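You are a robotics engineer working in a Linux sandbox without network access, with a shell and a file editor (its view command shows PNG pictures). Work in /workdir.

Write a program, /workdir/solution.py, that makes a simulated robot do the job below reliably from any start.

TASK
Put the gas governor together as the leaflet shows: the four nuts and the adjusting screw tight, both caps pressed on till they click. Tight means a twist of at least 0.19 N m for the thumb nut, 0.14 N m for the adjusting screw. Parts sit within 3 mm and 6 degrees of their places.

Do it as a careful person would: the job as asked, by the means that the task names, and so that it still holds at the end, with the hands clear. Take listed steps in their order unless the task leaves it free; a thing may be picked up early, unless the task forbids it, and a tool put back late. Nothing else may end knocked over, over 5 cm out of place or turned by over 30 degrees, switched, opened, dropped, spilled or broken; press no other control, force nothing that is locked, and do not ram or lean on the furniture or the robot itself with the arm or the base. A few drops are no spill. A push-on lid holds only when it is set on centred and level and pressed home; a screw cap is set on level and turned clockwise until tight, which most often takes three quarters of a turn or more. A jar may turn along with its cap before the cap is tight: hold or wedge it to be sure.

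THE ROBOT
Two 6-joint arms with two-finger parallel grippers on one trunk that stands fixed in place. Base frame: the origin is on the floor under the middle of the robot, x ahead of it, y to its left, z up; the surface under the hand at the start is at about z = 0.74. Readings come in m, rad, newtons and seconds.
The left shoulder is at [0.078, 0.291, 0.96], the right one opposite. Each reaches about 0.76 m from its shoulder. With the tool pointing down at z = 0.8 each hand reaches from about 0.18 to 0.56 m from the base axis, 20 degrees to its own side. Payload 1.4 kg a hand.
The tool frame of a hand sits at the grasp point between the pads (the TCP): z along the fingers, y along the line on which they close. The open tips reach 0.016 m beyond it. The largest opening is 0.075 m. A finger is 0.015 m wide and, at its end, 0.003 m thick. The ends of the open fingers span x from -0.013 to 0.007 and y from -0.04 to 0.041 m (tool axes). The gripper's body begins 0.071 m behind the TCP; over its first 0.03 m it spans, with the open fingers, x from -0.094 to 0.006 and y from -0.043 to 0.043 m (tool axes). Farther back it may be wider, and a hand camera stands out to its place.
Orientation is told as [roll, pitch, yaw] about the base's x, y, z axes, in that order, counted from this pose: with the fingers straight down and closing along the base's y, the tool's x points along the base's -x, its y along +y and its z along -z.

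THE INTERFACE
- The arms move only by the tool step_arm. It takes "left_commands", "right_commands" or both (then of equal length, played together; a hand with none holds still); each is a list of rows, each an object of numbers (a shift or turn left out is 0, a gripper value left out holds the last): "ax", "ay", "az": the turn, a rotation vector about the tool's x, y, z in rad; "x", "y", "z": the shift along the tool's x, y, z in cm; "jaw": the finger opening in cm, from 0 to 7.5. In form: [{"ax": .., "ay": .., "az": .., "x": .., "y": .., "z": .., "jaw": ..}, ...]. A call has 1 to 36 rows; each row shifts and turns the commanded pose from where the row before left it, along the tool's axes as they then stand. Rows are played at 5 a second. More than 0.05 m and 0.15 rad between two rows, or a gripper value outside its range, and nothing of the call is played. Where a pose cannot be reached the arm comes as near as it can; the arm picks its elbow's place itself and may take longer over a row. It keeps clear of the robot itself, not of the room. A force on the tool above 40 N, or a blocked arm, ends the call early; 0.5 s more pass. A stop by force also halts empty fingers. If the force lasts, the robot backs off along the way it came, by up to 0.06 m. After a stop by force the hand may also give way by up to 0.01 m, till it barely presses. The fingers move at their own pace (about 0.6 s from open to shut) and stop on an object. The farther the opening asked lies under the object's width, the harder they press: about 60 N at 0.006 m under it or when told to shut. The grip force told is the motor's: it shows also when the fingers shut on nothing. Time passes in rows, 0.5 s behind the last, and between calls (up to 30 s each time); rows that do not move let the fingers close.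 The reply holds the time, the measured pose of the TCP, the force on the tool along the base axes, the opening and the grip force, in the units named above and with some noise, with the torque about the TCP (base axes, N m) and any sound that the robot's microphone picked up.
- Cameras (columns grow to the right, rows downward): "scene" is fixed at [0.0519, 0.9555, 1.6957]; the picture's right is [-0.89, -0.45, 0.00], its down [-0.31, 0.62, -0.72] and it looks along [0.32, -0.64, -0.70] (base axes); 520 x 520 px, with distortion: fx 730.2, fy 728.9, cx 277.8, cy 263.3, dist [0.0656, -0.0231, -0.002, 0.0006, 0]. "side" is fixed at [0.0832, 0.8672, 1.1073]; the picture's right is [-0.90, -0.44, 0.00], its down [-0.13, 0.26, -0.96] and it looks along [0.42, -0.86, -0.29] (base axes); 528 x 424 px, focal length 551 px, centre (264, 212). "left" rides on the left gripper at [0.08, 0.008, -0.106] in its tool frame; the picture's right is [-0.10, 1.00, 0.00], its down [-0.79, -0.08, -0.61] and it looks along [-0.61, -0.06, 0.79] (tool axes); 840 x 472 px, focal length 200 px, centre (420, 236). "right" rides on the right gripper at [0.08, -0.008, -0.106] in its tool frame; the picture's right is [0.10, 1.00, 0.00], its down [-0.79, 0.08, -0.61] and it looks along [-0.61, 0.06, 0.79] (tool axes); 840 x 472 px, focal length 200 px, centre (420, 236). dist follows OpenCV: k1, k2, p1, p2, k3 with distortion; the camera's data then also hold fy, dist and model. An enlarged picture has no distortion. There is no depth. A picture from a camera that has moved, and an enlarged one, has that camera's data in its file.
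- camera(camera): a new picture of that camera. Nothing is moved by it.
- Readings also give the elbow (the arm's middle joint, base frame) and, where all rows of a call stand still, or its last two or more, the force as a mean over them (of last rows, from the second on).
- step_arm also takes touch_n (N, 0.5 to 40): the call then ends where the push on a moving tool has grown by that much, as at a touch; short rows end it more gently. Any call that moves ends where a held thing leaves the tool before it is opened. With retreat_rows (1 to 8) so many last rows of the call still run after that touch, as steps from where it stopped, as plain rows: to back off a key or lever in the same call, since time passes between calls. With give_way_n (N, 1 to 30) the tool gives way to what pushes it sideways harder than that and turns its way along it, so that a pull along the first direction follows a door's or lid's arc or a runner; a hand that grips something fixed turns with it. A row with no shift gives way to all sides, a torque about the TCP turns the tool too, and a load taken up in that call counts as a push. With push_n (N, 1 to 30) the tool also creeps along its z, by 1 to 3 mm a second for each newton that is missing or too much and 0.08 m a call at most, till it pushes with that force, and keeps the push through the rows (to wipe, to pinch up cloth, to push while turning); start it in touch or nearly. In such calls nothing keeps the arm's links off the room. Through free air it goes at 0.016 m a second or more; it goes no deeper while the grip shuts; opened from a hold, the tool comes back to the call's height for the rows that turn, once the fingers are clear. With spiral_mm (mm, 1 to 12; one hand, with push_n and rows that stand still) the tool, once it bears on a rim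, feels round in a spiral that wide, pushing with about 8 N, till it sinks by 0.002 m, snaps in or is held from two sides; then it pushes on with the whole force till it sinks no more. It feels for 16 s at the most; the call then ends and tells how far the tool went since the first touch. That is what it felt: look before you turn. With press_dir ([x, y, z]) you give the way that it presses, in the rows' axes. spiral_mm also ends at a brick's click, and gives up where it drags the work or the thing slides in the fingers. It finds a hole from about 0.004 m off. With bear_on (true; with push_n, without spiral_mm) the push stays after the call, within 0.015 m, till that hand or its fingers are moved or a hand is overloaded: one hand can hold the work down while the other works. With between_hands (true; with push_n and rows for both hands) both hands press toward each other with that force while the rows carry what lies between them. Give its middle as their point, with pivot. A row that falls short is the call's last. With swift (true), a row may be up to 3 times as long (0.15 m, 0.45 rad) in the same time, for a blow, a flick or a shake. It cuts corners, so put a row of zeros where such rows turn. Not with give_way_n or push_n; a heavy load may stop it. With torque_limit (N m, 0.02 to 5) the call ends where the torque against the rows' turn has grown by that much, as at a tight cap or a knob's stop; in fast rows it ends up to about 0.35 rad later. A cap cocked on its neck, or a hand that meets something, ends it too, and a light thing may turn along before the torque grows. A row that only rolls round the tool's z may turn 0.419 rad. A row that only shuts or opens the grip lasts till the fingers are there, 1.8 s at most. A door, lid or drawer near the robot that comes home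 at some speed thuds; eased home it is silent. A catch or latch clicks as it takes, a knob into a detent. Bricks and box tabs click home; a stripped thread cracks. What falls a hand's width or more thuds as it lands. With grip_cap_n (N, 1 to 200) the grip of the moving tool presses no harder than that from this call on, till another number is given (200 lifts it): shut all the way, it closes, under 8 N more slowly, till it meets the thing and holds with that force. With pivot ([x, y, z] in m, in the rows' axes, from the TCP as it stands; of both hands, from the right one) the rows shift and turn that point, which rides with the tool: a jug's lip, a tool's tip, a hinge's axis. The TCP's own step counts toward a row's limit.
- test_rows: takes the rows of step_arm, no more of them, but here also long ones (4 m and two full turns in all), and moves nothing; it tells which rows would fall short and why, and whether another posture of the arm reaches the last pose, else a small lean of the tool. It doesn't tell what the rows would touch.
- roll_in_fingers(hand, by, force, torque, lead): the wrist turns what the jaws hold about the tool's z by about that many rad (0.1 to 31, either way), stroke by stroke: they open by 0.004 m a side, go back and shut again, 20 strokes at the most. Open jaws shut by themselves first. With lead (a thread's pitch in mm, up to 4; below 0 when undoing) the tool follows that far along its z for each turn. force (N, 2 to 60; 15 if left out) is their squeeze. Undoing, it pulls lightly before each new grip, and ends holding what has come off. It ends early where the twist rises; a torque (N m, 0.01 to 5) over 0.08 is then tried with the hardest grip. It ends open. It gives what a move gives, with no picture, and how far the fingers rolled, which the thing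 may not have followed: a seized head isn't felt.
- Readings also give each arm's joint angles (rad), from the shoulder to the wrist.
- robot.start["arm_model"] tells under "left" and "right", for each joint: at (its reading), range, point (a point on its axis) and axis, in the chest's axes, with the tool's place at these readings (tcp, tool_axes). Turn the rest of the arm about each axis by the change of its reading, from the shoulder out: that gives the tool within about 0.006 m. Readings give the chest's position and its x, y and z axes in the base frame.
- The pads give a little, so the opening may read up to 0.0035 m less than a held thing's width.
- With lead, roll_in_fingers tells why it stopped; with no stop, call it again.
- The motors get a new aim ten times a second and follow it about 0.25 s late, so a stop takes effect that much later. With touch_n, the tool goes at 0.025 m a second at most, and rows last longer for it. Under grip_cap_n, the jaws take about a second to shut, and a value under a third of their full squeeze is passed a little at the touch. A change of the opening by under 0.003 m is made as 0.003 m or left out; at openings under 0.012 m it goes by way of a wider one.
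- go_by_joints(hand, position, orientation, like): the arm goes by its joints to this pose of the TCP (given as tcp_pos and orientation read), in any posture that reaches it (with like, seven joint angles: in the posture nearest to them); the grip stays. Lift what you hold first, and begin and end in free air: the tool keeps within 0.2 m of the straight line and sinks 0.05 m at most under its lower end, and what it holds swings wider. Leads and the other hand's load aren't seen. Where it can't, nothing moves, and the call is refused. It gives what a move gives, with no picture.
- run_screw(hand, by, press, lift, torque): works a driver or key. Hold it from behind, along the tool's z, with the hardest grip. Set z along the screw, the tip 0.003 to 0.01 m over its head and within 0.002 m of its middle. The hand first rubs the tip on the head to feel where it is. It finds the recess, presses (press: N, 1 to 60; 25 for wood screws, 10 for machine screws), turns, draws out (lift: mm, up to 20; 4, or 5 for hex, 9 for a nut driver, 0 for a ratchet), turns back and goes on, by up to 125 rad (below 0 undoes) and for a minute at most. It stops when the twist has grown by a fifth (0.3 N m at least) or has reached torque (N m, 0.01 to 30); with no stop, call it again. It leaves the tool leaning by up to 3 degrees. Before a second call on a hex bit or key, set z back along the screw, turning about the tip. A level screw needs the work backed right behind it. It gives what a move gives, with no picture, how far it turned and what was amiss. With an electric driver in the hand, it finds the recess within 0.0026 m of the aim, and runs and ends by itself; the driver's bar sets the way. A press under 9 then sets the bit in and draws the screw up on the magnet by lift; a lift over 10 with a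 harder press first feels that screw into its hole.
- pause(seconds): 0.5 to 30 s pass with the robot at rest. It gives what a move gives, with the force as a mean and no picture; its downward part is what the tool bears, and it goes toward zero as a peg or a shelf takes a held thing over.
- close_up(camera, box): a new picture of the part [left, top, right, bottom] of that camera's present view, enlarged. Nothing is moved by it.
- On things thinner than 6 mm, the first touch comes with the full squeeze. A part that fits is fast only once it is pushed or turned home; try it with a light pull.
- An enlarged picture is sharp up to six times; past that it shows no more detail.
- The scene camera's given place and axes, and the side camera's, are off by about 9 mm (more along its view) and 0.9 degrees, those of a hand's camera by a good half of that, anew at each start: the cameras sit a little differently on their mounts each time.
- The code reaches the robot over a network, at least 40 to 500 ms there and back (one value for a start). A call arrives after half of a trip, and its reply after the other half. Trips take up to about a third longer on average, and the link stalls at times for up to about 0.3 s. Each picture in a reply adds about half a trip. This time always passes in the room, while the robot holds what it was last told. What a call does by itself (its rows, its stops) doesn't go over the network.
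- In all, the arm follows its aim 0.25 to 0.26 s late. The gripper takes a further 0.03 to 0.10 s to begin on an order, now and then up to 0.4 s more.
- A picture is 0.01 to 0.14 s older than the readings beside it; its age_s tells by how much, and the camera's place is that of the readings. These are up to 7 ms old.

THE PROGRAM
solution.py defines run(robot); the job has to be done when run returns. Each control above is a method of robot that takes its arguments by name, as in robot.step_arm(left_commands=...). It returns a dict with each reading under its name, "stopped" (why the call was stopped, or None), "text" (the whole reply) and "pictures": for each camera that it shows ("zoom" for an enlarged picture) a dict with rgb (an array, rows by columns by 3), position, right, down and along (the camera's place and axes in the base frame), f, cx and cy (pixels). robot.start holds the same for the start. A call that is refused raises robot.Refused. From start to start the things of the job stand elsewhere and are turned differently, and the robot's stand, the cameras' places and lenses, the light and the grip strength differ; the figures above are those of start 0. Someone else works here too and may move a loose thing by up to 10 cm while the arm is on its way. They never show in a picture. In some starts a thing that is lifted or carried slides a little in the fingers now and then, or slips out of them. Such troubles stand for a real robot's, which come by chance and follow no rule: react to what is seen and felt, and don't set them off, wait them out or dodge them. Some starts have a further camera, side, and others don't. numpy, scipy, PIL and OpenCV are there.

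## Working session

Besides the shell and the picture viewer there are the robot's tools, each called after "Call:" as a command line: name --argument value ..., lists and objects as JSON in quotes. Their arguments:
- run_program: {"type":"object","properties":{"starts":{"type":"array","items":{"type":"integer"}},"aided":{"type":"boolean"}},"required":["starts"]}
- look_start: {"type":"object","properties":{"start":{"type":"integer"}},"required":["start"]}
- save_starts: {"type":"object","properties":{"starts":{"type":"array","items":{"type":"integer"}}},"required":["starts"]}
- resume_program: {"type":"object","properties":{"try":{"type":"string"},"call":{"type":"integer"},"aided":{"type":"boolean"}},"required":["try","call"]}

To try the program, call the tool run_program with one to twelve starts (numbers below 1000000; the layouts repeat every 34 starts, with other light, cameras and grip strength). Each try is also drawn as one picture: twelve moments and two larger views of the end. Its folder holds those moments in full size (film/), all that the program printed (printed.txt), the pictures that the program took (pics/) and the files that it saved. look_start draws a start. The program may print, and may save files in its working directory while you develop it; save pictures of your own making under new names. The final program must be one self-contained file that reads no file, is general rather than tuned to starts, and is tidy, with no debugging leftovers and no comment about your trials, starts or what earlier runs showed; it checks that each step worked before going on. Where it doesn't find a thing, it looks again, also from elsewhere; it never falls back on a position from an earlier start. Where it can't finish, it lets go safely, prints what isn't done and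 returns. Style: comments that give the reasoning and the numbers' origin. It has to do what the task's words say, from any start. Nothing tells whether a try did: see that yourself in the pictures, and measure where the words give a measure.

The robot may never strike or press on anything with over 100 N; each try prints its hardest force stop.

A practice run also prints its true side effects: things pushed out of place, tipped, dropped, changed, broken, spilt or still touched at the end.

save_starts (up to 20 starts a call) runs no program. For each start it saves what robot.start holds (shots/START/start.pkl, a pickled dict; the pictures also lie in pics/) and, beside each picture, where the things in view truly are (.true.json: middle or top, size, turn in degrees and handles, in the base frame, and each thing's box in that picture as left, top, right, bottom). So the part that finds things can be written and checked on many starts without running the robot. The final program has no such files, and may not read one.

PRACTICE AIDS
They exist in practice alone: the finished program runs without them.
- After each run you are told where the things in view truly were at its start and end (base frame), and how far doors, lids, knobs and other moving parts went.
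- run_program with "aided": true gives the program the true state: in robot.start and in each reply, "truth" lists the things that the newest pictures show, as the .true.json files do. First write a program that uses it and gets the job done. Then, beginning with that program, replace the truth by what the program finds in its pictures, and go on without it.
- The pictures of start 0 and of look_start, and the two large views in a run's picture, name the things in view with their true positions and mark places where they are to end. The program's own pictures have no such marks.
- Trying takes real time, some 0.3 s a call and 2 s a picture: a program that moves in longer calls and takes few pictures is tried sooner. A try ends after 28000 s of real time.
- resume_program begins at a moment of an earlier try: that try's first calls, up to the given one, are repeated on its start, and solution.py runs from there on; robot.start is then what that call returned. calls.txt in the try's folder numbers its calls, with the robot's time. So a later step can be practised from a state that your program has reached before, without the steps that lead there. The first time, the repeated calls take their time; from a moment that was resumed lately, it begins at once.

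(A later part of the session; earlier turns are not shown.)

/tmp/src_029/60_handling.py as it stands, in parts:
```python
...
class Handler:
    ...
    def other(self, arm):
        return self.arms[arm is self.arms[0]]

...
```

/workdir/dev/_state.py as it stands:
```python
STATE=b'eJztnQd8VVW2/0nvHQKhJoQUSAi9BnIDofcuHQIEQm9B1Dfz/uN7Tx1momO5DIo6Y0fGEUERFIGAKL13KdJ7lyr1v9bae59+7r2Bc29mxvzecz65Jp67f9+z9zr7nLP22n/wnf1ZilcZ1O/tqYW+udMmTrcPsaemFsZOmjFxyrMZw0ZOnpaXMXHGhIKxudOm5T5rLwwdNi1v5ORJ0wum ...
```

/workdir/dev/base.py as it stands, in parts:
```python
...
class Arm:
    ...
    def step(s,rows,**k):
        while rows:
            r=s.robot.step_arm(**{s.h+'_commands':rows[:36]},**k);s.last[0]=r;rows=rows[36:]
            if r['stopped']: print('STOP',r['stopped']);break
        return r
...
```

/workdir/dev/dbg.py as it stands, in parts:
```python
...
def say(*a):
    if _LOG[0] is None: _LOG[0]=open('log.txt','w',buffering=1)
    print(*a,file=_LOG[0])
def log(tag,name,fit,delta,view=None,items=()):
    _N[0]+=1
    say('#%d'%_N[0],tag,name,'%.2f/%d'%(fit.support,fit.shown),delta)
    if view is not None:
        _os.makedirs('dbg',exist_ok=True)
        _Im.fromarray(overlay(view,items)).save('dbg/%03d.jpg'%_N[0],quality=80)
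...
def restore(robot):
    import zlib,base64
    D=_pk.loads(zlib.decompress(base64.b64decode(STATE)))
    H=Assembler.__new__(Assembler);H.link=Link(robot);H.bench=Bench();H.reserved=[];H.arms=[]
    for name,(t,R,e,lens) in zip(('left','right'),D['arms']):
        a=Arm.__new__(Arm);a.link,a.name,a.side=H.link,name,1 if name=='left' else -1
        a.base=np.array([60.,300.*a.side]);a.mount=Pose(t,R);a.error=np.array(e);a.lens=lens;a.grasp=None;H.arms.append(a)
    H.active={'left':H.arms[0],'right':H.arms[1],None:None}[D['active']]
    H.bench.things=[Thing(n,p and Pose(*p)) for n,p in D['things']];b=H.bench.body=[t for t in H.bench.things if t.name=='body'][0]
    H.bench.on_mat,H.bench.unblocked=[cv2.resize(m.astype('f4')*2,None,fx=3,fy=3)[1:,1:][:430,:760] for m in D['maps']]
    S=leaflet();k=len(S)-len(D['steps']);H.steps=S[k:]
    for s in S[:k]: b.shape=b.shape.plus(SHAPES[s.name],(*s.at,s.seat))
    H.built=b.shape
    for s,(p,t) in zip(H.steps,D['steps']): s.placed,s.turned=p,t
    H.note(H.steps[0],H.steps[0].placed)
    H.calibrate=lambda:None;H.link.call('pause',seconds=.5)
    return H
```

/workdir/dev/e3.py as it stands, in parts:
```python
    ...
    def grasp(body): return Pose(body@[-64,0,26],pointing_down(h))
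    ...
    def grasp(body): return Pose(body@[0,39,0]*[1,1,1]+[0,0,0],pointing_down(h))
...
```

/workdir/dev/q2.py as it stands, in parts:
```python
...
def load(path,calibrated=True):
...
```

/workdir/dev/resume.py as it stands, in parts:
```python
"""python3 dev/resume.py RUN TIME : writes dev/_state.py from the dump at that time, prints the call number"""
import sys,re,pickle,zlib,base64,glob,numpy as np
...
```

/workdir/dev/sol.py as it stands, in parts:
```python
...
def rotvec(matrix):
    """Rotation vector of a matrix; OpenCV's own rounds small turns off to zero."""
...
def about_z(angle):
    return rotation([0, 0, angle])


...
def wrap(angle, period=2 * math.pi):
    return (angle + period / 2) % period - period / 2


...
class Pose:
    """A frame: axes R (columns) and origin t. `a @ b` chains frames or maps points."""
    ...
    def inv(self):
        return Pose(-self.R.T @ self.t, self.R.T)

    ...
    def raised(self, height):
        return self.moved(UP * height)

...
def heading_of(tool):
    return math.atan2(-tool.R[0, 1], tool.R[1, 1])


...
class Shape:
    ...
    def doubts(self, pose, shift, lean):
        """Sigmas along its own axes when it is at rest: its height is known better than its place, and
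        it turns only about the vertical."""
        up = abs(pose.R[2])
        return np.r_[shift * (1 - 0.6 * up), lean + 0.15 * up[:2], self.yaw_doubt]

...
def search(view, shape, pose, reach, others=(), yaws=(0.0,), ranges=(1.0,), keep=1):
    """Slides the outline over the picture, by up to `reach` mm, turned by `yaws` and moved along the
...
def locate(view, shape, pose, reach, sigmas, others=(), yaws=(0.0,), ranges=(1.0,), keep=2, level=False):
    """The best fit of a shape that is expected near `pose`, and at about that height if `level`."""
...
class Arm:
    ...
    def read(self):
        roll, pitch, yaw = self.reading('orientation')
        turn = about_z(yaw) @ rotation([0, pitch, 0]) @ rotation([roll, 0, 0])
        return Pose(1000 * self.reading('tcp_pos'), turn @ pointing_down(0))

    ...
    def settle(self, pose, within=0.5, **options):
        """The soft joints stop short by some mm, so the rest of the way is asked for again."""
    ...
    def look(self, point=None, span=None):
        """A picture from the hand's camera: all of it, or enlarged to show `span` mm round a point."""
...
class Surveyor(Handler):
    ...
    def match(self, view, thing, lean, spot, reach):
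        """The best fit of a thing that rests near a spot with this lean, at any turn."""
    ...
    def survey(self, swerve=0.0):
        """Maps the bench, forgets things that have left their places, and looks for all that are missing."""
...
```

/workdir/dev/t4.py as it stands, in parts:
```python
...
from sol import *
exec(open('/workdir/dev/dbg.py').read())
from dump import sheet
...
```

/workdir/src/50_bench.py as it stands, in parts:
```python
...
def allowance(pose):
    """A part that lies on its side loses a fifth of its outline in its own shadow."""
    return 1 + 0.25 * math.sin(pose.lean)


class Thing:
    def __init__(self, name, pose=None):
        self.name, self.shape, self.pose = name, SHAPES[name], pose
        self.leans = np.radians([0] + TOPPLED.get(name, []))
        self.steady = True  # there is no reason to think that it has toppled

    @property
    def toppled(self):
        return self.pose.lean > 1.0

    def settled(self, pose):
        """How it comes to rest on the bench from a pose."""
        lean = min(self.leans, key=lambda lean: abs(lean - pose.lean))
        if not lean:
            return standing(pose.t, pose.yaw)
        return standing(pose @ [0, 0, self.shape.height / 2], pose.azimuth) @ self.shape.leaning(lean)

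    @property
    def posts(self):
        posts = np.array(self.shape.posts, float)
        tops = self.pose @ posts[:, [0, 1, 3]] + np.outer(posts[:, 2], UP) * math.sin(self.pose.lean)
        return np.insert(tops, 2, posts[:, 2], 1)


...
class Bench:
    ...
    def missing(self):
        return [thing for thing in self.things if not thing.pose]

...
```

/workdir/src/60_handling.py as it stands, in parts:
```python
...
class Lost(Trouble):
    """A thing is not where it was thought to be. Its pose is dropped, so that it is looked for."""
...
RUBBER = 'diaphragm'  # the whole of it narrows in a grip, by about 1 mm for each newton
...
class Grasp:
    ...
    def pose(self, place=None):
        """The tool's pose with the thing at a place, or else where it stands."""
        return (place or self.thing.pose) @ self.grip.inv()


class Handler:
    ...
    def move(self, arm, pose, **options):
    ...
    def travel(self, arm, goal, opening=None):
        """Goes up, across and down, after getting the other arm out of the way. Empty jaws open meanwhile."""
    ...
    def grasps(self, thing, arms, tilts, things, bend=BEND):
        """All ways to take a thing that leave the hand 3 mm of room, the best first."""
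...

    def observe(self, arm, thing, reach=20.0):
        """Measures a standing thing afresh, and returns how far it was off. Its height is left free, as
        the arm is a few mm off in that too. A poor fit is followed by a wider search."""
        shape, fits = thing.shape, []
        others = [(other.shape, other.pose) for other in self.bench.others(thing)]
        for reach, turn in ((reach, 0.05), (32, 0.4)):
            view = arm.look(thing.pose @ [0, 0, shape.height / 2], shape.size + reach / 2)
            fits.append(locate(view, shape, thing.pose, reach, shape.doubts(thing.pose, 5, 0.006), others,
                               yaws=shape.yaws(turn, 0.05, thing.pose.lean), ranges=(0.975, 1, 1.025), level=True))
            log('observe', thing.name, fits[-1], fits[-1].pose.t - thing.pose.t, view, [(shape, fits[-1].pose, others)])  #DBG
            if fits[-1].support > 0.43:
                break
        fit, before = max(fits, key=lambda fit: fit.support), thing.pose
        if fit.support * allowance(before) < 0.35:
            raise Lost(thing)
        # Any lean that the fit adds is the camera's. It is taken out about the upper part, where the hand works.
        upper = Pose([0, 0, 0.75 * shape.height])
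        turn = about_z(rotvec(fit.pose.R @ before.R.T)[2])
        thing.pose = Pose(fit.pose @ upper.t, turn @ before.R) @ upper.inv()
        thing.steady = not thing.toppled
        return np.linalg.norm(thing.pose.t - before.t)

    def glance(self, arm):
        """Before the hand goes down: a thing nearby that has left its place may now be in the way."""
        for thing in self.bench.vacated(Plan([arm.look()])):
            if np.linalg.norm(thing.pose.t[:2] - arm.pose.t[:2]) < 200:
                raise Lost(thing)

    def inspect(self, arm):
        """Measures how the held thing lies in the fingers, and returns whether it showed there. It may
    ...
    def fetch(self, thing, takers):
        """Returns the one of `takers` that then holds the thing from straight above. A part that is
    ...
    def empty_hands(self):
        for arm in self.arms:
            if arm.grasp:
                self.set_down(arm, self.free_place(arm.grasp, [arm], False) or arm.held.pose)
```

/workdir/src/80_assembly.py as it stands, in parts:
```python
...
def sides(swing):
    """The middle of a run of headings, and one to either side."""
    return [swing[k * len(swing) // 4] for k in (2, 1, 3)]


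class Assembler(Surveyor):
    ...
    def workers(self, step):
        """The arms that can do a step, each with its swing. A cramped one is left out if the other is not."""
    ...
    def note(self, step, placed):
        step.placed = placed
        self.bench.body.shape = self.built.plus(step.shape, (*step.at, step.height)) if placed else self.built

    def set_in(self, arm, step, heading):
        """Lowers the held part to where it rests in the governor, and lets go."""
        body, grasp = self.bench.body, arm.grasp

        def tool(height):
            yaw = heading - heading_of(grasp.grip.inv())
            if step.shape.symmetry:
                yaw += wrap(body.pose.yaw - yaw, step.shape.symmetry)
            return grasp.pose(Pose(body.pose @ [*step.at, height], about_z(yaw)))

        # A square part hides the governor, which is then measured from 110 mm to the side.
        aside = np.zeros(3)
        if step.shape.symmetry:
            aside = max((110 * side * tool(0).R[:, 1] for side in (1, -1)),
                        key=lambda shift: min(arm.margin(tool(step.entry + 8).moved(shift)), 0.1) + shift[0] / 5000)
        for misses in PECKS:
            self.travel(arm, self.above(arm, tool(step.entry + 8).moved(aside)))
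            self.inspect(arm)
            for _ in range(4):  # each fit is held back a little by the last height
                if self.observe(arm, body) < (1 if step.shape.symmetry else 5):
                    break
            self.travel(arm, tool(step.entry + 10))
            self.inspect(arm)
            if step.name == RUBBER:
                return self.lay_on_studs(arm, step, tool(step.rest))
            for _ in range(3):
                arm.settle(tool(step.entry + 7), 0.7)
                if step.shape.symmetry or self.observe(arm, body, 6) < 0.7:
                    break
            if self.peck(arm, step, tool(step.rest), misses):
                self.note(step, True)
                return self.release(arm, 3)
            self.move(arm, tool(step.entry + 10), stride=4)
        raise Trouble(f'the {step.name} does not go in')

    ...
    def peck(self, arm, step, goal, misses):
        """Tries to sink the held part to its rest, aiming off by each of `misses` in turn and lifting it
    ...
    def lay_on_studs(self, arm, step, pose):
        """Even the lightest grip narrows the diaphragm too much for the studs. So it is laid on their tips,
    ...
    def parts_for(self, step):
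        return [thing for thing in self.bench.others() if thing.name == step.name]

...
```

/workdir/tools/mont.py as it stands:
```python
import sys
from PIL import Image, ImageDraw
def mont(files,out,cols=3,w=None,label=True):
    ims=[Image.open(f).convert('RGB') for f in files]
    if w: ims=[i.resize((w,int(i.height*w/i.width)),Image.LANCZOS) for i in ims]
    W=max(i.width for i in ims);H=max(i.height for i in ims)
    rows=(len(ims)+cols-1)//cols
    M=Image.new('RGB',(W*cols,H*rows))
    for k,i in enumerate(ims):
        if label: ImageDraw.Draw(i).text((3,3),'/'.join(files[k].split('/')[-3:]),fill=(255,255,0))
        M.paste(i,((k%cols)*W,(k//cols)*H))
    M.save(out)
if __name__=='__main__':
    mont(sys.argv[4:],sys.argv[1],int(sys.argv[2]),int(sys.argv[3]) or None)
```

Call:
resume_program --try "048_start71" --call 502 --aided true

```text
start 71: the program ran to its end; ended at 704 s after 104 calls; force stops 0; side effects: gv cover is still touched; picture: runs/049_start71/film.png
truly, at the start (base frame, m): governor body middle [0.286, 0.168, 0.775], turned -34.0 degrees; filter ring middle [0.269, 0.288, 0.756], turned -75.0 degrees; valve spindle middle [0.391, 0.477, 0.762], turned -64.0 degrees; diaphragm middle [0.534, 0.479, 0.75], turned -93.0 degrees; spring middle [0.409, 0.368, 0.759], turned 169.0 degrees; spring button middle [0.24, 0.422, 0.747], turned 63.0 degrees; governor cover middle [0.477, 0.014, 0.775], turned -76.0 degrees; thumb nut middle [0.348, -0.048, 0.746], turned -141.0 degrees; thumb nut middle [0.252, 0.028, 0.746], turned -143.0 degrees; thumb nut middle [0.385, 0.019, 0.746], turned 170.0 degrees; thumb nut middle [0.516, 0.191, 0.746], turned 91.0 degrees; adjusting screw middle [0.288, -0.163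, 0.752], turned -101.0 degrees; dust cap middle [0.461, -0.099, 0.753], turned -160.0 degrees; test point cap middle [0.465, 0.349, 0.749], turned 155.0 degrees; governor leaflet middle [0.697, 0.181, 0.873], turned -88.0 degrees
truly, at the end (base frame, m): governor body middle [0.339, 0.171, 0.775], turned -24.0 degrees; filter ring middle [0.339, 0.171, 0.768], turned -38.0 degrees; valve spindle middle [0.339, 0.171, 0.774], turned -118.0 degrees; diaphragm middle [0.339, 0.171, 0.796], turned -25.0 degrees; spring middle [0.339, 0.171, 0.819], turned 133.0 degrees; spring button middle [0.34, 0.171, 0.84], turned -41.0 degrees; governor cover middle [0.341, 0.171, 0.854], turned -24.0 degrees; thumb nut middle [0.348, -0.048, 0.746], turned -141.0 degrees; thumb nut middle [0.252, 0.028, 0.746], turned -143.0 degrees; thumb nut middle [0.385, 0.019, 0.746], turned 170.0 degrees; thumb nut middle [0.516, 0.191, 0.746], turned 91.0 degrees; adjusting screw middle [0.288, -0.163, 0.752], turned -101.0 degrees; dust cap middle [0.461, -0.099, 0.753], turned -160.0 degrees; test point cap middle [0.465, 0.349, 0.749], turned 155.0 degrees; governor leaflet middle [0.697, 0.181, 0.873], turned -88.0 degrees
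```

```bash
cd /workdir; cat runs/049_start71/log.txt | cut -c1-200 | tail -48; ls runs/049_start71/dbg
```

```text
t615 l lower p [472.47  13.50 797.73] F [ 0.20 -0.70  0.50] w47.9 g0 
t616 l lower p [473.45  12.82 795.22] F [ 1.40 -0.60 -0.20] w47.9 g0 
t620 l shut p [472.90  13.18 796.31] F [0.30 0.10 0.50] w34.8 g58 
#3 inspect cover 0.75/340 [ 0.32  0.05  0.28  0.15 -0.58  0.03]
#4 inspect cover 0.70/341 [-0.01  0.02  0.05  0.02  0.02  0.05]
t633 l lower p [347.39 354.81 792.62] F [-1.70 -0.60  0.80] w34.8 g57 stopped in row 9 (left hand): the force on the tool changed 
t634 l lower p [347.70 354.67 792.52] F [ 0.50 -0.30  2.40] w34.7 g58 stopped in row 2 (left hand): the force on the tool changed 
#5 observe cover 0.78/388 [ 0.07  0.66 -0.67]
#6 observe cover 0.83/407 [ 1.38 -0.01  0.62]
#7 observe cover 0.80/397 [-0.02  0.08  0.07]
t650 l lower p [353.70 354.62 791.95] F [0.00 0.60 0.40] w47.7 g0 
t654 l shut p [353.18 355.05 791.35] F [-0.20 -0.70  0.40] w34.7 g58 
#8 inspect cover 0.77/345 [-0.44  0.10  0.32 -0.32  0.05  0.41]
#9 inspect cover 0.78/344 [-0.02  0.02  0.03 -0.02 -0.00  0.01]
#10 observe body 0.62/599 [ 2.82 -0.68  0.11]
#11 observe body 0.63/599 [ 0.45 -0.14  0.06]
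#12 inspect cover 0.77/344 [-0.03 -0.00  0.03  0.01 -0.05  0.09]
heading 18.027731925603398 bearing -24.762987197877308 body [340.38 170.74 740.52] -24.83152634854526
fwd 0 h 67 margin 0.3332658509294939
#13 observe body 0.74/203 [-1.90  1.38 -0.19]
#14 observe body 0.72/203 [0.02 0.16 0.11]
   => [-1.89  1.26 -0.07] 0.24022376589295336
[('body', [0.339, 0.171, 0.775], -24.0), ('cover', [0.342, 0.17, 0.891], -24.0)]
fwd 20 h 67 margin 0.30588892227598063
#15 observe body 0.64/302 [-1.47  1.76  0.54]
#16 observe body 0.64/302 [ 0.03 -0.08  0.02]
   => [-1.54  1.83  0.56] 0.14837348557184
[('body', [0.339, 0.171, 0.775], -24.0), ('cover', [0.361, 0.175, 0.891], -24.0)]
fwd 40 h 67 margin 0.27332321445270225
#17 observe body 0.66/334 [-1.24  0.90  0.69]
#18 observe body 0.65/335 [ 0.12 -0.21  0.02]
   => [-1.41  1.15  0.71] 0.05619811560828451
[('body', [0.339, 0.171, 0.775], -24.0), ('cover', [0.379, 0.183, 0.89], -24.0)]
fwd 0 h 67 margin 0.3332658509294939
#19 observe body 0.68/222 [-2.05 -0.48 -0.14]
#20 observe body 0.64/221 [ 0.19 -0.19 -0.16]
   => [-1.94  0.11 -0.30] -0.028271869187412414
[('body', [0.339, 0.171, 0.775], -24.0), ('cover', [0.342, 0.172, 0.89], -24.0)]
fwd 0 h 45 margin 0.4151903433644668
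#21 observe body 0.66/218 [-1.85  0.95  0.02]
#22 observe body 0.65/218 [ 0.10  0.26 -0.03]
   => [-2.04  0.73 -0.01] 0.19357899048468566
[('body', [0.339, 0.171, 0.775], -24.0), ('cover', [0.342, 0.17, 0.869], -24.0)]
fwd 0 h 30 margin 0.4702533170623815
#23 observe body 0.76/186 [-2.01  1.20 -0.52]
#24 observe body 0.74/186 [0.12 0.22 0.09]
   => [-2.05  0.92 -0.43] 0.1415453435714839
[('body', [0.339, 0.171, 0.775], -24.0), ('cover', [0.341, 0.171, 0.854], -24.0)]
001.jpg
002.jpg
003.jpg
004.jpg
005.jpg
006.jpg
007.jpg
008.jpg
009.jpg
010.jpg
011.jpg
012.jpg
013.jpg
014.jpg
015.jpg
016.jpg
017.jpg
018.jpg
019.jpg
020.jpg
021.jpg
022.jpg
023.jpg
024.jpg
```

```bash
cd /workdir; python3 tools/mont.py view/m.jpg 2 840 runs/049_start71/dbg/014.jpg runs/049_start71/dbg/016.jpg runs/049_start71/dbg/018.jpg runs/049_start71/dbg/024.jpg
```

```text
(no output)
```

View /workdir/view/m.jpg

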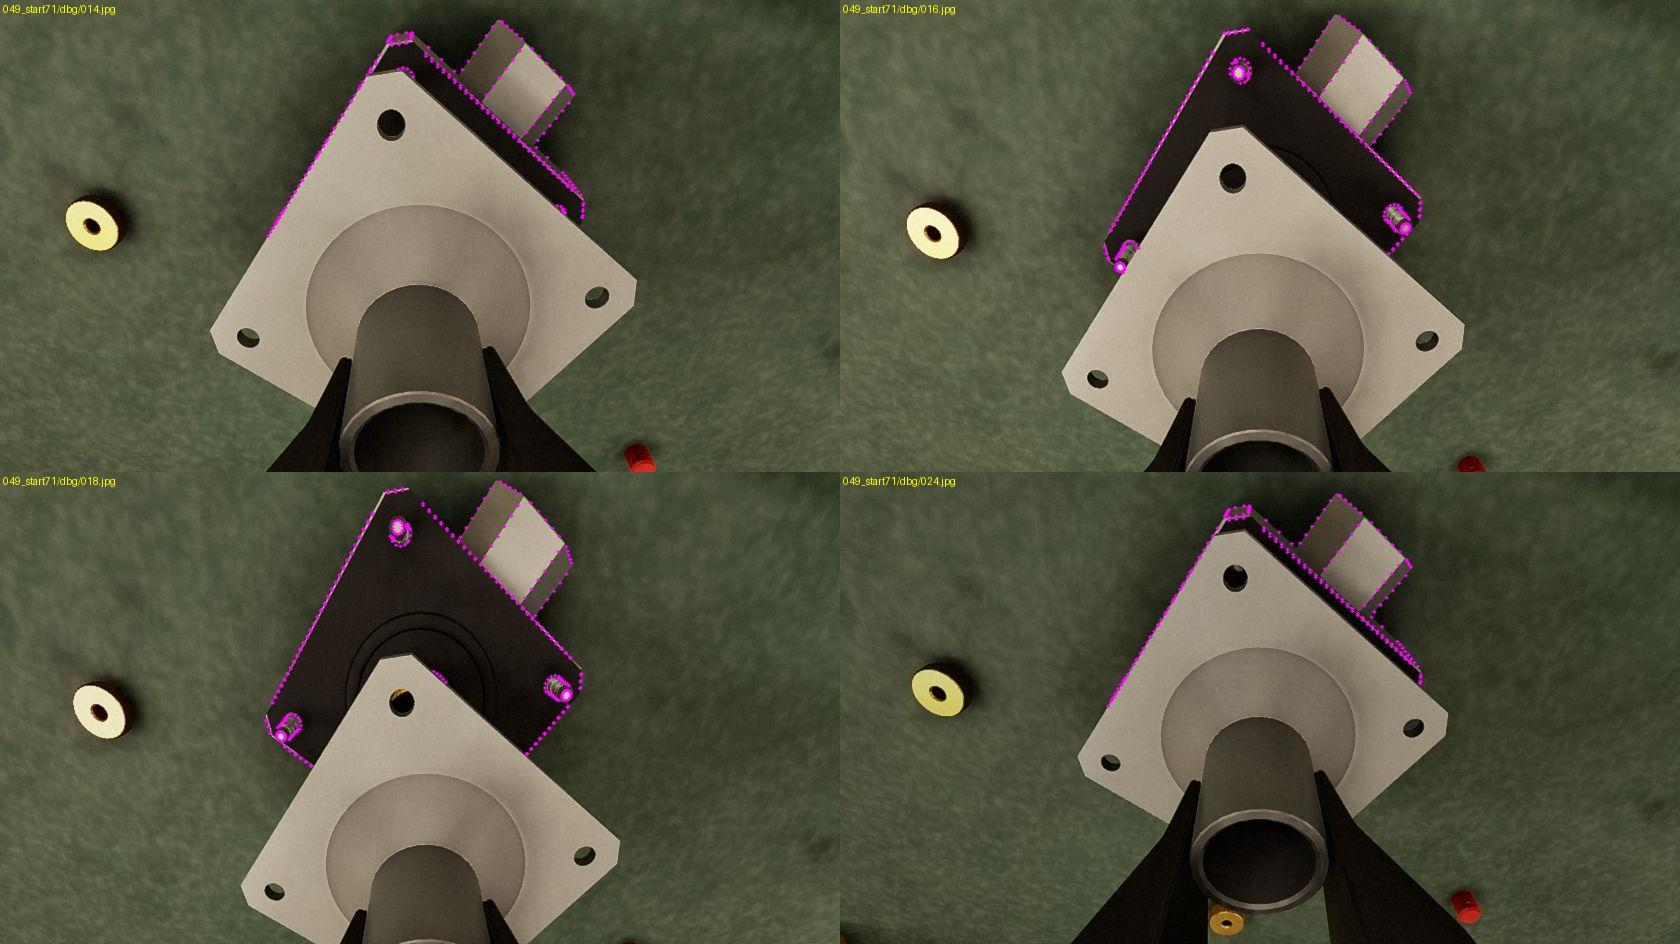

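```bash
cd /workdir; python3 - <<'EOF'
import re
p='src/60_handling.py';s=open(p).read()
old=s[s.index("    def observe(self, arm, thing, reach=20.0):"):s.index("    def glance(self, arm):")]
new='''    def measure(self, arm, thing, reach, turn=0.05):
        """Fits a standing thing near its pose. Its height is left free, as the arm is a few mm off in that too."""
        shape = thing.shape
        others = [(other.shape, other.pose) for other in self.bench.others(thing)]
        view = arm.look(thing.pose @ [0, 0, shape.height / 2], shape.size + reach / 2)
        fit = locate(view, shape, thing.pose, reach, shape.doubts(thing.pose, 5, 0.006), others,
                     yaws=shape.yaws(turn, 0.05, thing.pose.lean), ranges=(0.975, 1, 1.025), level=True)
        log('observe', thing.name, fit, np.r_[fit.pose.t - thing.pose.t, math.degrees(wrap(fit.pose.yaw - thing.pose.yaw))], view, [(shape, fit.pose, others)])  #DBG
        return fit

    def observe(self, arm, thing, reach=20.0):
        """Measures a thing afresh, and returns how far it was off. A poor fit is followed by a wider search."""
        fit = self.measure(arm, thing, reach)
        if fit.support <= 0.43:
            fit = max(fit, self.measure(arm, thing, 32, 0.4), key=lambda fit: fit.support)
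        if fit.support * allowance(thing.pose) < 0.35:
            raise Lost(thing)
        return thing.adopt(fit.pose)

    def glimpse(self, arm, thing):
        """The same for a thing of which only a strip shows. That is too little for a wide search."""
        fit = self.measure(arm, thing, 10)
        return thing.adopt(fit.pose) if fit.support > 0.43 and fit.shown > 50 else 0.0

'''
s=s.replace(old,new);open(p,'w').write(s)
p='src/50_bench.py';s=open(p).read()
old='''    @property
    def posts(self):
        posts = np.array(self.shape.posts, float)'''
new='''    def adopt(self, seen):
        """Takes a measured pose, and returns how far it was off. Any lean that this adds is the camera's.
        It is taken out about the upper part, where the hand works."""
        before, upper = self.pose, Pose([0, 0, 0.75 * self.shape.height])
        turn = about_z(rotvec(seen.R @ before.R.T)[2])
        self.pose = Pose(seen @ upper.t, turn @ before.R) @ upper.inv()
        self.steady = not self.toppled
        return np.linalg.norm(self.pose.t - before.t)

'''+old
assert old in s
s=s.replace(old,new);open(p,'w').write(s)
p='src/80_assembly.py';s=open(p).read()
old=s[s.index("            self.travel(arm, tool(step.entry + 10))\n"):s.index("            if self.peck(arm, step, tool(step.rest), misses):")]
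new='''            self.travel(arm, tool(step.entry + 10))
            self.inspect(arm)
            for _ in range(3):
                arm.settle(tool(step.entry + 7), 0.7)
                if (self.glimpse(arm, body) if step.shape.symmetry else self.observe(arm, body, 6)) < 0.7:
                    break
            if step.name == RUBBER:
                return self.lay_on_studs(arm, step, tool(step.rest))
'''
s=s.replace(old,new)
s=s.replace("        # A square part hides the governor, which is then measured from 110 mm to the side.\n","        # A square part hides most of the governor, which is then first measured from 110 mm to the side.\n")
open(p,'w').write(s)

# several states in one build
open('dev/resume.py','w').write('''"""python3 dev/resume.py RUN:TIME|STEP ... : writes dev/_state.py from the dumps, prints the call numbers"""
import sys,re,pickle,zlib,base64,glob,numpy as np
S={}
for a in sys.argv[1:]:
    run,t=a.split(':')
    if not t.isdigit(): t=[float(l.split()[-1]) for l in open(f'/workdir/runs/{run}/log.txt') if l.startswith('STEP '+t)][0]
    f=min(glob.glob(f'/workdir/runs/{run}/state/*.pkl'),key=lambda f:abs(int(f[-8:-4])-float(t)))
    D=pickle.load(open(f,'rb'));D['maps']=[np.clip(m[::3,::3]/2,-120,120).astype('i1') for m in D['maps']]
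    calls=[l.split() for l in open(f'/workdir/runs/{run}/calls.txt') if re.match(r'\\s*\\d+ ',l)]
    print(run,[' '.join(c) for c in calls if abs(float(c[1])-D['t'])<0.7],D['t'],len(D['steps']))
    S[D['t']]=base64.b64encode(zlib.compress(pickle.dumps(D)))
open('/workdir/dev/_state.py','w').write('STATES=%r\\n'%S)
''')
p='dev/dbg.py';s=open(p).read()
s=s.replace("base64.b64decode(STATE)","base64.b64decode(STATES[min(STATES,key=lambda t:abs(t-robot.start['time_s']))])")
open(p,'w').write(s)
EOF
cat > dev/e17.py <<'EOF'
def run(robot):
    H=restore(robot);step=H.steps[0];grasps=H.grasps;want=[0]
    def picky(thing,*a):
        g=grasps(thing,*a)
        if thing.name=='cover': g.sort(key=lambda g:abs(wrap(heading_of(g.pose())-thing.pose.yaw-want[0],math.pi/2)))
        return g
    H.grasps=picky
    release=H.release
    for want[0] in (0,0.4,math.pi/4,0):
        say('TRIAL',want[0],H.link.reply['time_s'])
        try:
            swings=H.workers(step);arm=H.fetch(H.parts_for(step)[0],list(swings))
            say('rel',math.degrees(wrap(heading_of(arm.grasp.grip.inv()),math.pi/2)),arm.name)
            H.release=lambda *a:None
            try: H.set_in(arm,step,sides(swings[arm])[0])
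            finally: H.release=release
            H.note(step,False)
            H.move(arm,arm.pose.raised(70),stride=3)
        except Trouble as t: say('TROUBLE',t)
        H.empty_hands()
        if H.bench.missing(): H.survey()
EOF
python3 dev/resume.py 048_start71:cover 048_start83:cover 042_start2:cover 042_start6:cover 043_start48:cover 042_start7:cover; python3 dev/build.py dev/_state.py dev/dbg.py dev/e17.py
```

```text
048_start71 ['501 598.7 s pause', '502 598.8 s close_up'] 598.7 8
048_start83 ['712 855.0 s pause', '713 855.1 s close_up'] 855.0 8
042_start2 ['559 617.9 s pause', '560 618.0 s close_up'] 617.9 8
042_start6 ['584 677.7 s pause', '585 677.8 s close_up'] 677.7 8
043_start48 ['497 557.2 s pause', '498 557.3 s close_up'] 557.2 8
042_start7 ['509 575.0 s pause', '510 575.1 s close_up'] 575.0 8
```

Call:
resume_program --try "048_start71" --call 502 --aided true

```text
start 71: the program ran to its end; ended at 1027 s after 407 calls; force stops 0; side effects: none; picture: runs/050_start71/film.png
truly, at the start (base frame, m): governor body middle [0.286, 0.168, 0.775], turned -34.0 degrees; filter ring middle [0.269, 0.288, 0.756], turned -75.0 degrees; valve spindle middle [0.391, 0.477, 0.762], turned -64.0 degrees; diaphragm middle [0.534, 0.479, 0.75], turned -93.0 degrees; spring middle [0.409, 0.368, 0.759], turned 169.0 degrees; spring button middle [0.24, 0.422, 0.747], turned 63.0 degrees; governor cover middle [0.477, 0.014, 0.775], turned -76.0 degrees; thumb nut middle [0.348, -0.048, 0.746], turned -141.0 degrees; thumb nut middle [0.252, 0.028, 0.746], turned -143.0 degrees; thumb nut middle [0.385, 0.019, 0.746], turned 170.0 degrees; thumb nut middle [0.516, 0.191, 0.746], turned 91.0 degrees; adjusting screw middle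 [0.288, -0.163, 0.752], turned -101.0 degrees; dust cap middle [0.461, -0.099, 0.753], turned -160.0 degrees; test point cap middle [0.465, 0.349, 0.749], turned 155.0 degrees; governor leaflet middle [0.697, 0.181, 0.873], turned -88.0 degrees
truly, at the end (base frame, m): governor body middle [0.339, 0.171, 0.775], turned -24.0 degrees; diaphragm middle [0.339, 0.171, 0.796], turned -25.0 degrees; spring middle [0.339, 0.171, 0.819], turned 133.0 degrees; spring button middle [0.339, 0.171, 0.84], turned -41.0 degrees; governor cover middle [0.351, 0.354, 0.775], turned 105.0 degrees; thumb nut middle [0.348, -0.048, 0.746], turned -141.0 degrees; thumb nut middle [0.252, 0.028, 0.746], turned -143.0 degrees; thumb nut middle [0.385, 0.019, 0.746], turned 170.0 degrees; thumb nut middle [0.516, 0.191, 0.746], turned 91.0 degrees; adjusting screw middle [0.288, -0.163, 0.752], turned -101.0 degrees; dust cap middle [0.461, -0.099, 0.753], turned -160.0 degrees; test point cap middle [0.465, 0.349, 0.749], turned 155.0 degrees; governor leaflet middle [0.697, 0.181, 0.873], turned -88.0 degrees
```

Call:
resume_program --try "048_start83" --call 713 --aided true

```text
start 83: the program ran to its end; ended at 1212 s after 312 calls; force stops 0; side effects: none; picture: runs/051_start83/film.png
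truly, at the start (base frame, m): governor body middle [0.541, -0.294, 0.775], turned 48.0 degrees; filter ring middle [0.252, 0.094, 0.756], turned -121.0 degrees; valve spindle middle [0.266, 0.232, 0.762], turned 8.0 degrees; diaphragm middle [0.482, 0.195, 0.75], turned 25.0 degrees; spring middle [0.41, 0.306, 0.759], turned 60.0 degrees; spring button middle [0.612, 0.275, 0.747], turned -156.0 degrees; governor cover middle [0.482, -0.018, 0.775], turned -71.0 degrees; thumb nut middle [0.353, 0.04, 0.746], turned -68.0 degrees; thumb nut middle [0.416, -0.175, 0.746], turned -74.0 degrees; thumb nut middle [0.384, -0.293, 0.746], turned -77.0 degrees; thumb nut middle [0.271, -0.072, 0.746], turned 47.0 degrees; adjusting screw middle [0.43, -0.121, 0.752], turned -139.0 degrees; dust cap middle [0.592, -0.075, 0.753], turned -7.0 degrees; test point cap middle [0.567, 0.355, 0.749], turned 83.0 degrees; swirl disc middle [0.445, 0.67, 0.791], turned -90.0 degrees; swirl disc rest middle [0.445, 0.67, 0.745], turned -90.0 degrees
truly, at the end (base frame, m): governor body middle [0.36, -0.012, 0.775], turned -1.0 degrees; filter ring middle [0.359, -0.011, 0.768], turned -156.0 degrees; valve spindle middle [0.36, -0.012, 0.774], turned 19.0 degrees; diaphragm middle [0.36, -0.012, 0.796], turned 89.0 degrees; spring middle [0.36, -0.012, 0.819], turned 6.0 degrees; spring button middle [0.359, -0.012, 0.84], turned 154.0 degrees; governor cover middle [0.309, -0.17, 0.775], turned -67.0 degrees; thumb nut middle [0.25, 0.04, 0.746], turned -32.0 degrees; thumb nut middle [0.416, -0.175, 0.746], turned -74.0 degrees; thumb nut middle [0.384, -0.293, 0.746], turned -77.0 degrees; thumb nut middle [0.271, -0.072, 0.746], turned 47.0 degrees; adjusting screw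 middle [0.43, -0.121, 0.752], turned -139.0 degrees; dust cap middle [0.592, -0.075, 0.753], turned -7.0 degrees; test point cap middle [0.567, 0.355, 0.749], turned 83.0 degrees; swirl disc middle [0.445, 0.67, 0.791], turned -90.0 degrees; swirl disc rest middle [0.445, 0.67, 0.745], turned -90.0 degrees
```

Call:
resume_program --try "042_start2" --call 560 --aided true

```text
start 2: the program ran to its end; ended at 1024 s after 400 calls; force stops 0; side effects: none; picture: runs/052_start2/film.png
truly, at the start (base frame, m): governor body middle [0.487, 0.187, 0.775], turned -75.0 degrees; filter ring middle [0.258, 0.111, 0.756], turned -16.0 degrees; valve spindle middle [0.381, 0.211, 0.762], turned -169.0 degrees; diaphragm middle [0.518, 0.366, 0.75], turned 58.0 degrees; spring middle [0.418, 0.311, 0.759], turned 38.0 degrees; spring button middle [0.472, 0.488, 0.747], turned -24.0 degrees; governor cover middle [0.494, 0.004, 0.775], turned 39.0 degrees; thumb nut middle [0.305, -0.092, 0.746], turned -124.0 degrees; thumb nut middle [0.292, 0.398, 0.746], turned -112.0 degrees; thumb nut middle [0.293, 0.249, 0.746], turned -174.0 degrees; thumb nut middle [0.371, -0.036, 0.746], turned -164.0 degrees; adjusting screw middle [0.397, -0.221, 0.752], turned 154.0 degrees; dust cap middle [0.408, -0.148, 0.753], turned -19.0 degrees; test point cap middle [0.401, 0.504, 0.749], turned 107.0 degrees
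truly, at the end (base frame, m): governor body middle [0.314, 0.052, 0.775], turned -90.0 degrees; filter ring middle [0.314, 0.053, 0.768], turned 11.0 degrees; valve spindle middle [0.314, 0.053, 0.774], turned 148.0 degrees; diaphragm middle [0.314, 0.052, 0.796], turned 0.0 degrees; spring middle [0.314, 0.053, 0.819], turned -15.0 degrees; spring button middle [0.314, 0.053, 0.84], turned -97.0 degrees; governor cover middle [0.299, -0.185, 0.775], turned -126.0 degrees; thumb nut middle [0.305, -0.092, 0.746], turned -124.0 degrees; thumb nut middle [0.292, 0.398, 0.746], turned -112.0 degrees; thumb nut middle [0.293, 0.249, 0.746], turned -174.0 degrees; thumb nut middle [0.371, -0.036, 0.746], turned -164.0 degrees; adjusting screw middle [0.397, -0.221, 0.752], turned 154.0 degrees; dust cap middle [0.408, -0.148, 0.753], turned -19.0 degrees; test point cap middle [0.401, 0.504, 0.749], turned 107.0 degrees; swirl disc middle [0.395, 0.82, 0.791], turned -90.0 degrees; parts bin middle [0.72, -0.16, 0.8], turned -88.0 degrees
```

Call:
resume_program --try "042_start6" --call 585 --aided true

```text
start 6: the program ran to its end; ended at 1081 s after 399 calls; force stops 0; side effects: none; picture: runs/053_start6/film.png
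truly, at the start (base frame, m): governor body middle [0.506, 0.139, 0.775], turned 8.0 degrees; filter ring middle [0.563, 0.264, 0.756], turned 160.0 degrees; valve spindle middle [0.536, 0.339, 0.762], turned 54.0 degrees; diaphragm middle [0.352, 0.22, 0.75], turned -12.0 degrees; spring middle [0.438, 0.38, 0.759], turned 162.0 degrees; spring button middle [0.471, 0.308, 0.747], turned 57.0 degrees; governor cover middle [0.498, -0.145, 0.775], turned 80.0 degrees; thumb nut middle [0.625, 0.065, 0.746], turned 18.0 degrees; thumb nut middle [0.569, -0.263, 0.746], turned 119.0 degrees; thumb nut middle [0.404, -0.038, 0.746], turned -108.0 degrees; thumb nut middle [0.538, 0.023, 0.746], turned -43.0 degrees; adjusting screw middle [0.656, -0.066, 0.752], turned -123.0 degrees; dust cap middle [0.484, -0.317, 0.753], turned 2.0 degrees; test point cap middle [0.642, 0.021, 0.749], turned -160.0 degrees
truly, at the end (base frame, m): governor body middle [0.349, -0.013, 0.775], turned 0.0 degrees; filter ring middle [0.349, -0.013, 0.768], turned -141.0 degrees; valve spindle middle [0.349, -0.012, 0.774], turned 0.0 degrees; diaphragm middle [0.349, -0.013, 0.796], turned 0.0 degrees; spring middle [0.349, -0.013, 0.819], turned 99.0 degrees; spring button middle [0.35, -0.013, 0.84], turned 9.0 degrees; governor cover middle [0.453, -0.167, 0.775], turned 20.0 degrees; thumb nut middle [0.625, 0.065, 0.746], turned 18.0 degrees; thumb nut middle [0.569, -0.263, 0.746], turned 119.0 degrees; thumb nut middle [0.289, 0.085, 0.746], turned -86.0 degrees; thumb nut middle [0.538, 0.023, 0.746], turned -43.0 degrees; adjusting screw middle [0.656, -0.066, 0.752], turned -123.0 degrees; dust cap middle [0.484, -0.317, 0.753], turned 2.0 degrees; test point cap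 middle [0.642, 0.021, 0.749], turned -160.0 degrees; parts bin middle [0.82, -0.26, 0.8], turned -88.0 degrees; swirl disc middle [0.495, 0.72, 0.791], turned -90.0 degrees
```

Call:
resume_program --try "043_start48" --call 498 --aided true

```text
start 48: the program ran to its end; ended at 987 s after 419 calls; force stops 0; side effects: none; picture: runs/054_start48/film.png
truly, at the start (base frame, m): governor body middle [0.602, 0.126, 0.775], turned -39.0 degrees; filter ring middle [0.383, 0.338, 0.756], turned -31.0 degrees; valve spindle middle [0.499, 0.297, 0.762], turned 8.0 degrees; diaphragm middle [0.42, -0.057, 0.75], turned 17.0 degrees; spring middle [0.438, 0.185, 0.759], turned -165.0 degrees; spring button middle [0.532, -0.018, 0.747], turned -67.0 degrees; governor cover middle [0.575, -0.167, 0.775], turned -67.0 degrees; thumb nut middle [0.718, -0.31, 0.746], turned 104.0 degrees; thumb nut middle [0.442, 0.038, 0.746], turned 16.0 degrees; thumb nut middle [0.443, -0.292, 0.746], turned 98.0 degrees; thumb nut middle [0.661, -0.057, 0.746], turned 104.0 degrees; adjusting screw middle [0.382, -0.248, 0.752], turned -111.0 degrees; dust cap middle [0.555, -0.333, 0.753], turned -40.0 degrees; test point cap middle [0.341, 0.098, 0.749], turned 78.0 degrees; swirl disc middle [0.545, 0.62, 0.791], turned -90.0 degrees; swirl disc rest middle [0.545, 0.62, 0.745], turned -90.0 degrees
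truly, at the end (base frame, m): governor body middle [0.396, 0.46, 0.775], turned 26.0 degrees; filter ring middle [0.395, 0.46, 0.768], turned -15.0 degrees; valve spindle middle [0.395, 0.46, 0.774], turned 61.0 degrees; diaphragm middle [0.395, 0.46, 0.796], turned -154.0 degrees; spring middle [0.394, 0.46, 0.819], turned -125.0 degrees; spring button middle [0.395, 0.46, 0.84], turned -12.0 degrees; governor cover middle [0.443, 0.175, 0.775], turned -11.0 degrees; thumb nut middle [0.718, -0.31, 0.746], turned 104.0 degrees; thumb nut middle [0.442, 0.038, 0.746], turned 16.0 degrees; thumb nut middle [0.443, -0.292, 0.746], turned 98.0 degrees; thumb nut middle [0.661, -0.057, 0.746], turned 104.0 degrees; adjusting screw middle [0.382, -0.248, 0.752], turned -111.0 degrees; dust cap middle [0.555, -0.333, 0.753], turned -40.0 degrees; test point cap middle [0.341, 0.098, 0.749], turned 78.0 degrees; governor leaflet middle [0.825, -0.052, 0.873], turned -90.0 degrees
```

```bash
cd /workdir; for d in runs/05[0-4]_start*; do echo "== $d"; grep -E "TRIAL|^rel|observe body|^ends|TROUBLE" $d/log.txt | sed -E 's/ observe body/O/; s/ends cover/E/; s/  */ /g' | tr '\n' ' ' | sed 's/TRIAL/\n/g' | cut -c1-420; echo; done
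```

```text
== runs/050_start71

 0 600.0 rel -3.853717558482253 left #10O 0.61/634 [ 1.14 1.90 -0.24 -0.01] #11O 0.59/634 [0.47 0.95 0.01 0.02] #13O 0.63/197 [ 0.25 -0.23 1.04 0.07] #14O 0.63/205 [-0.78 -0.58 0.05 -0.24] #15O 0.62/192 [ 0.70 -0.02 0.06 0.07] E [-0.54 0.02 -1.06] [0 0] 
 0.4 748.8 rel 25.96120640015604 left #22O 0.67/643 [ 1.76 -1.31 -0.60 0.11] #23O 0.68/643 [ 0.04 -0.11 0.02 -0.01] #25O 0.67/207 [-1.80 0.87 0.19 -0.06] #26O 0.64/180 [-0.29 -0.49 0.40 -0.08] E [ 0.33 -0.04 -1.39] [0 0] 
 0.7853981633974483 842.5 rel 41.14939676932057 left #33O 0.65/600 [ 3.49 -1.27 -0.69 -0.01] #34O 0.64/600 [ 0.18 -0.25 0.01 -0.00] #36O 0.72/215 [-2.64 -0.02 -0.30 -0.18] #37O 0.63/188 [ 0.01 0.26 0.74 -0.28] #38O 0.69/144 [ 0.44 0.12 -1.02 0.29] E [ 0.22 -0.08 -0.23] [0 0] 
 0 938.1 rel -3.9728538262059887 left #45O 0.64/632 [0.62 3.38 0.03 0.32] #46O 0.64/631 [-0.04 1.02 -0.01 0.02] #48O 0.66/191 [ 0.50 -1.70 1.06 -0.08] #49O 0.62/196 [-0.10 -0.61 0.34 -0.07] E [-0.00 0.30 -1.32] [0 0] 

== runs/051_start83

 0 856.4 rel -0.9356954634849751 right TROUBLE the cover is not in the fingers 
 0.4 935.7 rel 27.54445616420713 right #9O 0.66/614 [-2.86 2.00 -2.41 -0.10] #10O 0.65/616 [ 0.21 0.97 -0.43 0.01] #12O 0.62/140 [-2.04 2.00 2.24 0.34] #13O 0.66/139 [-0.71 0.07 0.46 0.17] E [ 0.18 -0.01 -0.95] [0 0] 
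 0.7853981633974483 1031.3 rel 42.417556722559674 right TROUBLE the cover is not in the fingers 
 0 1109.9 rel -0.08491825616838908 right #24O 0.69/631 [-0.31 -0.09 -2.14 0.01] #25O 0.69/631 [-0.36 0.86 -0.08 -0.01] #27O 0.73/148 [-1.15 1.89 1.87 0.13] #28O 0.74/154 [-0.83 1.07 0.55 0.05] #29O 0.71/147 [-1.44 0.08 0.26 -0.01] E [-0.38 0.46 -1.34] [0 0] 

== runs/052_start2

 0 619.2 rel -3.9250972257501346 right #10O 0.62/665 [2.17 7.08 4.99 0.35] #11O 0.62/665 [0.66 0.96 0.08 0.01] #13O 0.66/233 [1.17 1.38 0.02 0.17] #14O 0.64/256 [ 0.75 0.93 -0.08 -0.14] E [-0.46 -0.64 -0.44] [0 0] 
 0.4 758.4 rel 26.048473343554104 right #21O 0.54/693 [-2.36 0.95 -0.39 0.13] #22O 0.53/692 [-0.36 0.22 0.18 0.00] #24O 0.67/266 [ 1.14 1.25 -0.68 0.10] #25O 0.70/194 [-0.25 0.74 0.28 -0.03] E [ 0.19 -0.52 0.70] [0 0] 
 0.7853981633974483 845.6 rel 40.59755068113815 right #32O 0.58/667 [-0.49 -1.49 -0.39 -0.25] #33O 0.58/667 [-0.01 -0.09 -0.06 -0.03] #35O 0.55/248 [1.26 2.14 0.94 0.21] #36O 0.63/250 [-0.16 0.74 0.41 -0.19] E [-0.85 -1.28 -0.75] [0 0] 
 0 935.3 rel -4.422865938127997 right #43O 0.58/662 [-1.01 0.43 0.47 -0.07] #44O 0.60/662 [-0.04 0.37 -0.06 -0.03] #46O 0.64/252 [ 2.14 0.36 -0.37 0.08] #47O 0.65/261 [ 0.47 0.98 -0.34 0.05] E [ 0.30 -0.39 -0.39] [0 0] 

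== runs/053_start6

 0 679.0 rel -1.842144119186215 right #5O 0.65/621 [3.74 4.08 0.16 0.36] #6O 0.66/621 [0.05 0.80 0.05 0.00] #8O 0.64/172 [0.70 0.65 1.11 0.14] #9O 0.63/173 [ 0.06 0.39 0.12 -0.04] E [-0.02 -0.66 -1.37] [0 0] 
 0.4 778.2 rel 28.404299181931155 right #16O 0.59/589 [-0.62 -1.93 -1.51 0.14] #17O 0.60/587 [ 0.02 -0.13 -0.11 -0.01] #19O 0.69/161 [ 0.93 0.94 1.35 -0.35] #20O 0.56/203 [ 0.10 -0.74 1.04 -0.34] #21O 0.57/203 [-0.50 0.17 0.61 -0.11] E [ 0.07 0.03 -2.04] [0 0] 
 0.7853981633974483 875.2 rel 43.20384161729646 right #28O 0.62/580 [ 0.42 -0.03 -3.45 0.61] #29O 0.60/580 [-0.25 0.34 -0.04 -0.07] #31O 0.38/115 [ 5.28 6.77 -1.22 0.09] E [-0.83 0.04 23.33] [0 0] E [ 0.66 -0.25 22.92] [0.80 0.00] E [ 0.36 0.25 21.82] [0.25 0.76] E [-0.73 1.05 0.68] [-0.65 0.47] 
 0 991.9 rel -2.0363729223877582 right #38O 0.61/611 [-1.59 3.47 1.45 0.14] #39O 0.61/611 [-0.86 1.00 0.03 0.04] #41O 0.70/166 [ 0.30 0.90 0.23 -0.06] E [-0.30 0.05 -1.35] [0 0] 

== runs/054_start48

 0 558.5 rel -7.39785291419041 left #10O 0.48/595 [ 0.02 -1.41 -0.30 -0.21] #11O 0.49/595 [-0.13 0.12 -0.07 -0.06] #13O 0.52/167 [-0.53 0.96 1.74 0.22] #14O 0.43/157 [-0.02 0.30 -0.71 0.22] #15O 0.46/161 [ 0.18 0.80 0.88 -0.19] E [-0.01 0.57 -1.44] [0 0] 
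 0.4 701.2 rel 22.803241063361863 left #22O 0.54/615 [-0.41 -0.23 -2.46 0.00] #23O 0.55/615 [-0.58 0.37 -0.02 0.01] #25O 0.47/144 [ 0.53 -0.40 1.14 -0.16] #26O 0.47/145 [-0.09 -0.63 0.75 0.12] #27O 0.54/141 [ 0.27 0.18 0.48 -0.00] E [ 0.23 0.29 -1.02] [0 0] 
 0.7853981633974483 799.8 rel 38.06891166546358 left #34O 0.54/609 [-1.13 0.79 -1.72 -0.11] #35O 0.54/612 [-0.70 -0.09 -0.04 0.05] #37O 0.38/68 [ 5.44 0.98 2.85 -1.06] E [0.12 0.05 1.09] [0 0] 
 0 894.4 rel -7.414576874395472 left #44O 0.46/611 [ 0.76 -0.25 1.01 -0.06] #45O 0.48/610 [-0.14 0.01 -0.09 -0.02] #47O 0.50/160 [-0.68 0.51 1.07 0.03] #48O 0.53/158 [-0.30 0.80 0.17 0.09] E [-0.11 -0.60 -1.70] [0 0] 
```

```bash
cd /workdir; python3 tools/mont.py view/m.jpg 2 840 runs/053_start6/dbg/031.jpg runs/054_start48/dbg/037.jpg runs/054_start48/dbg/014.jpg runs/051_start83/dbg/027.jpg
```

```text
(no output)
```

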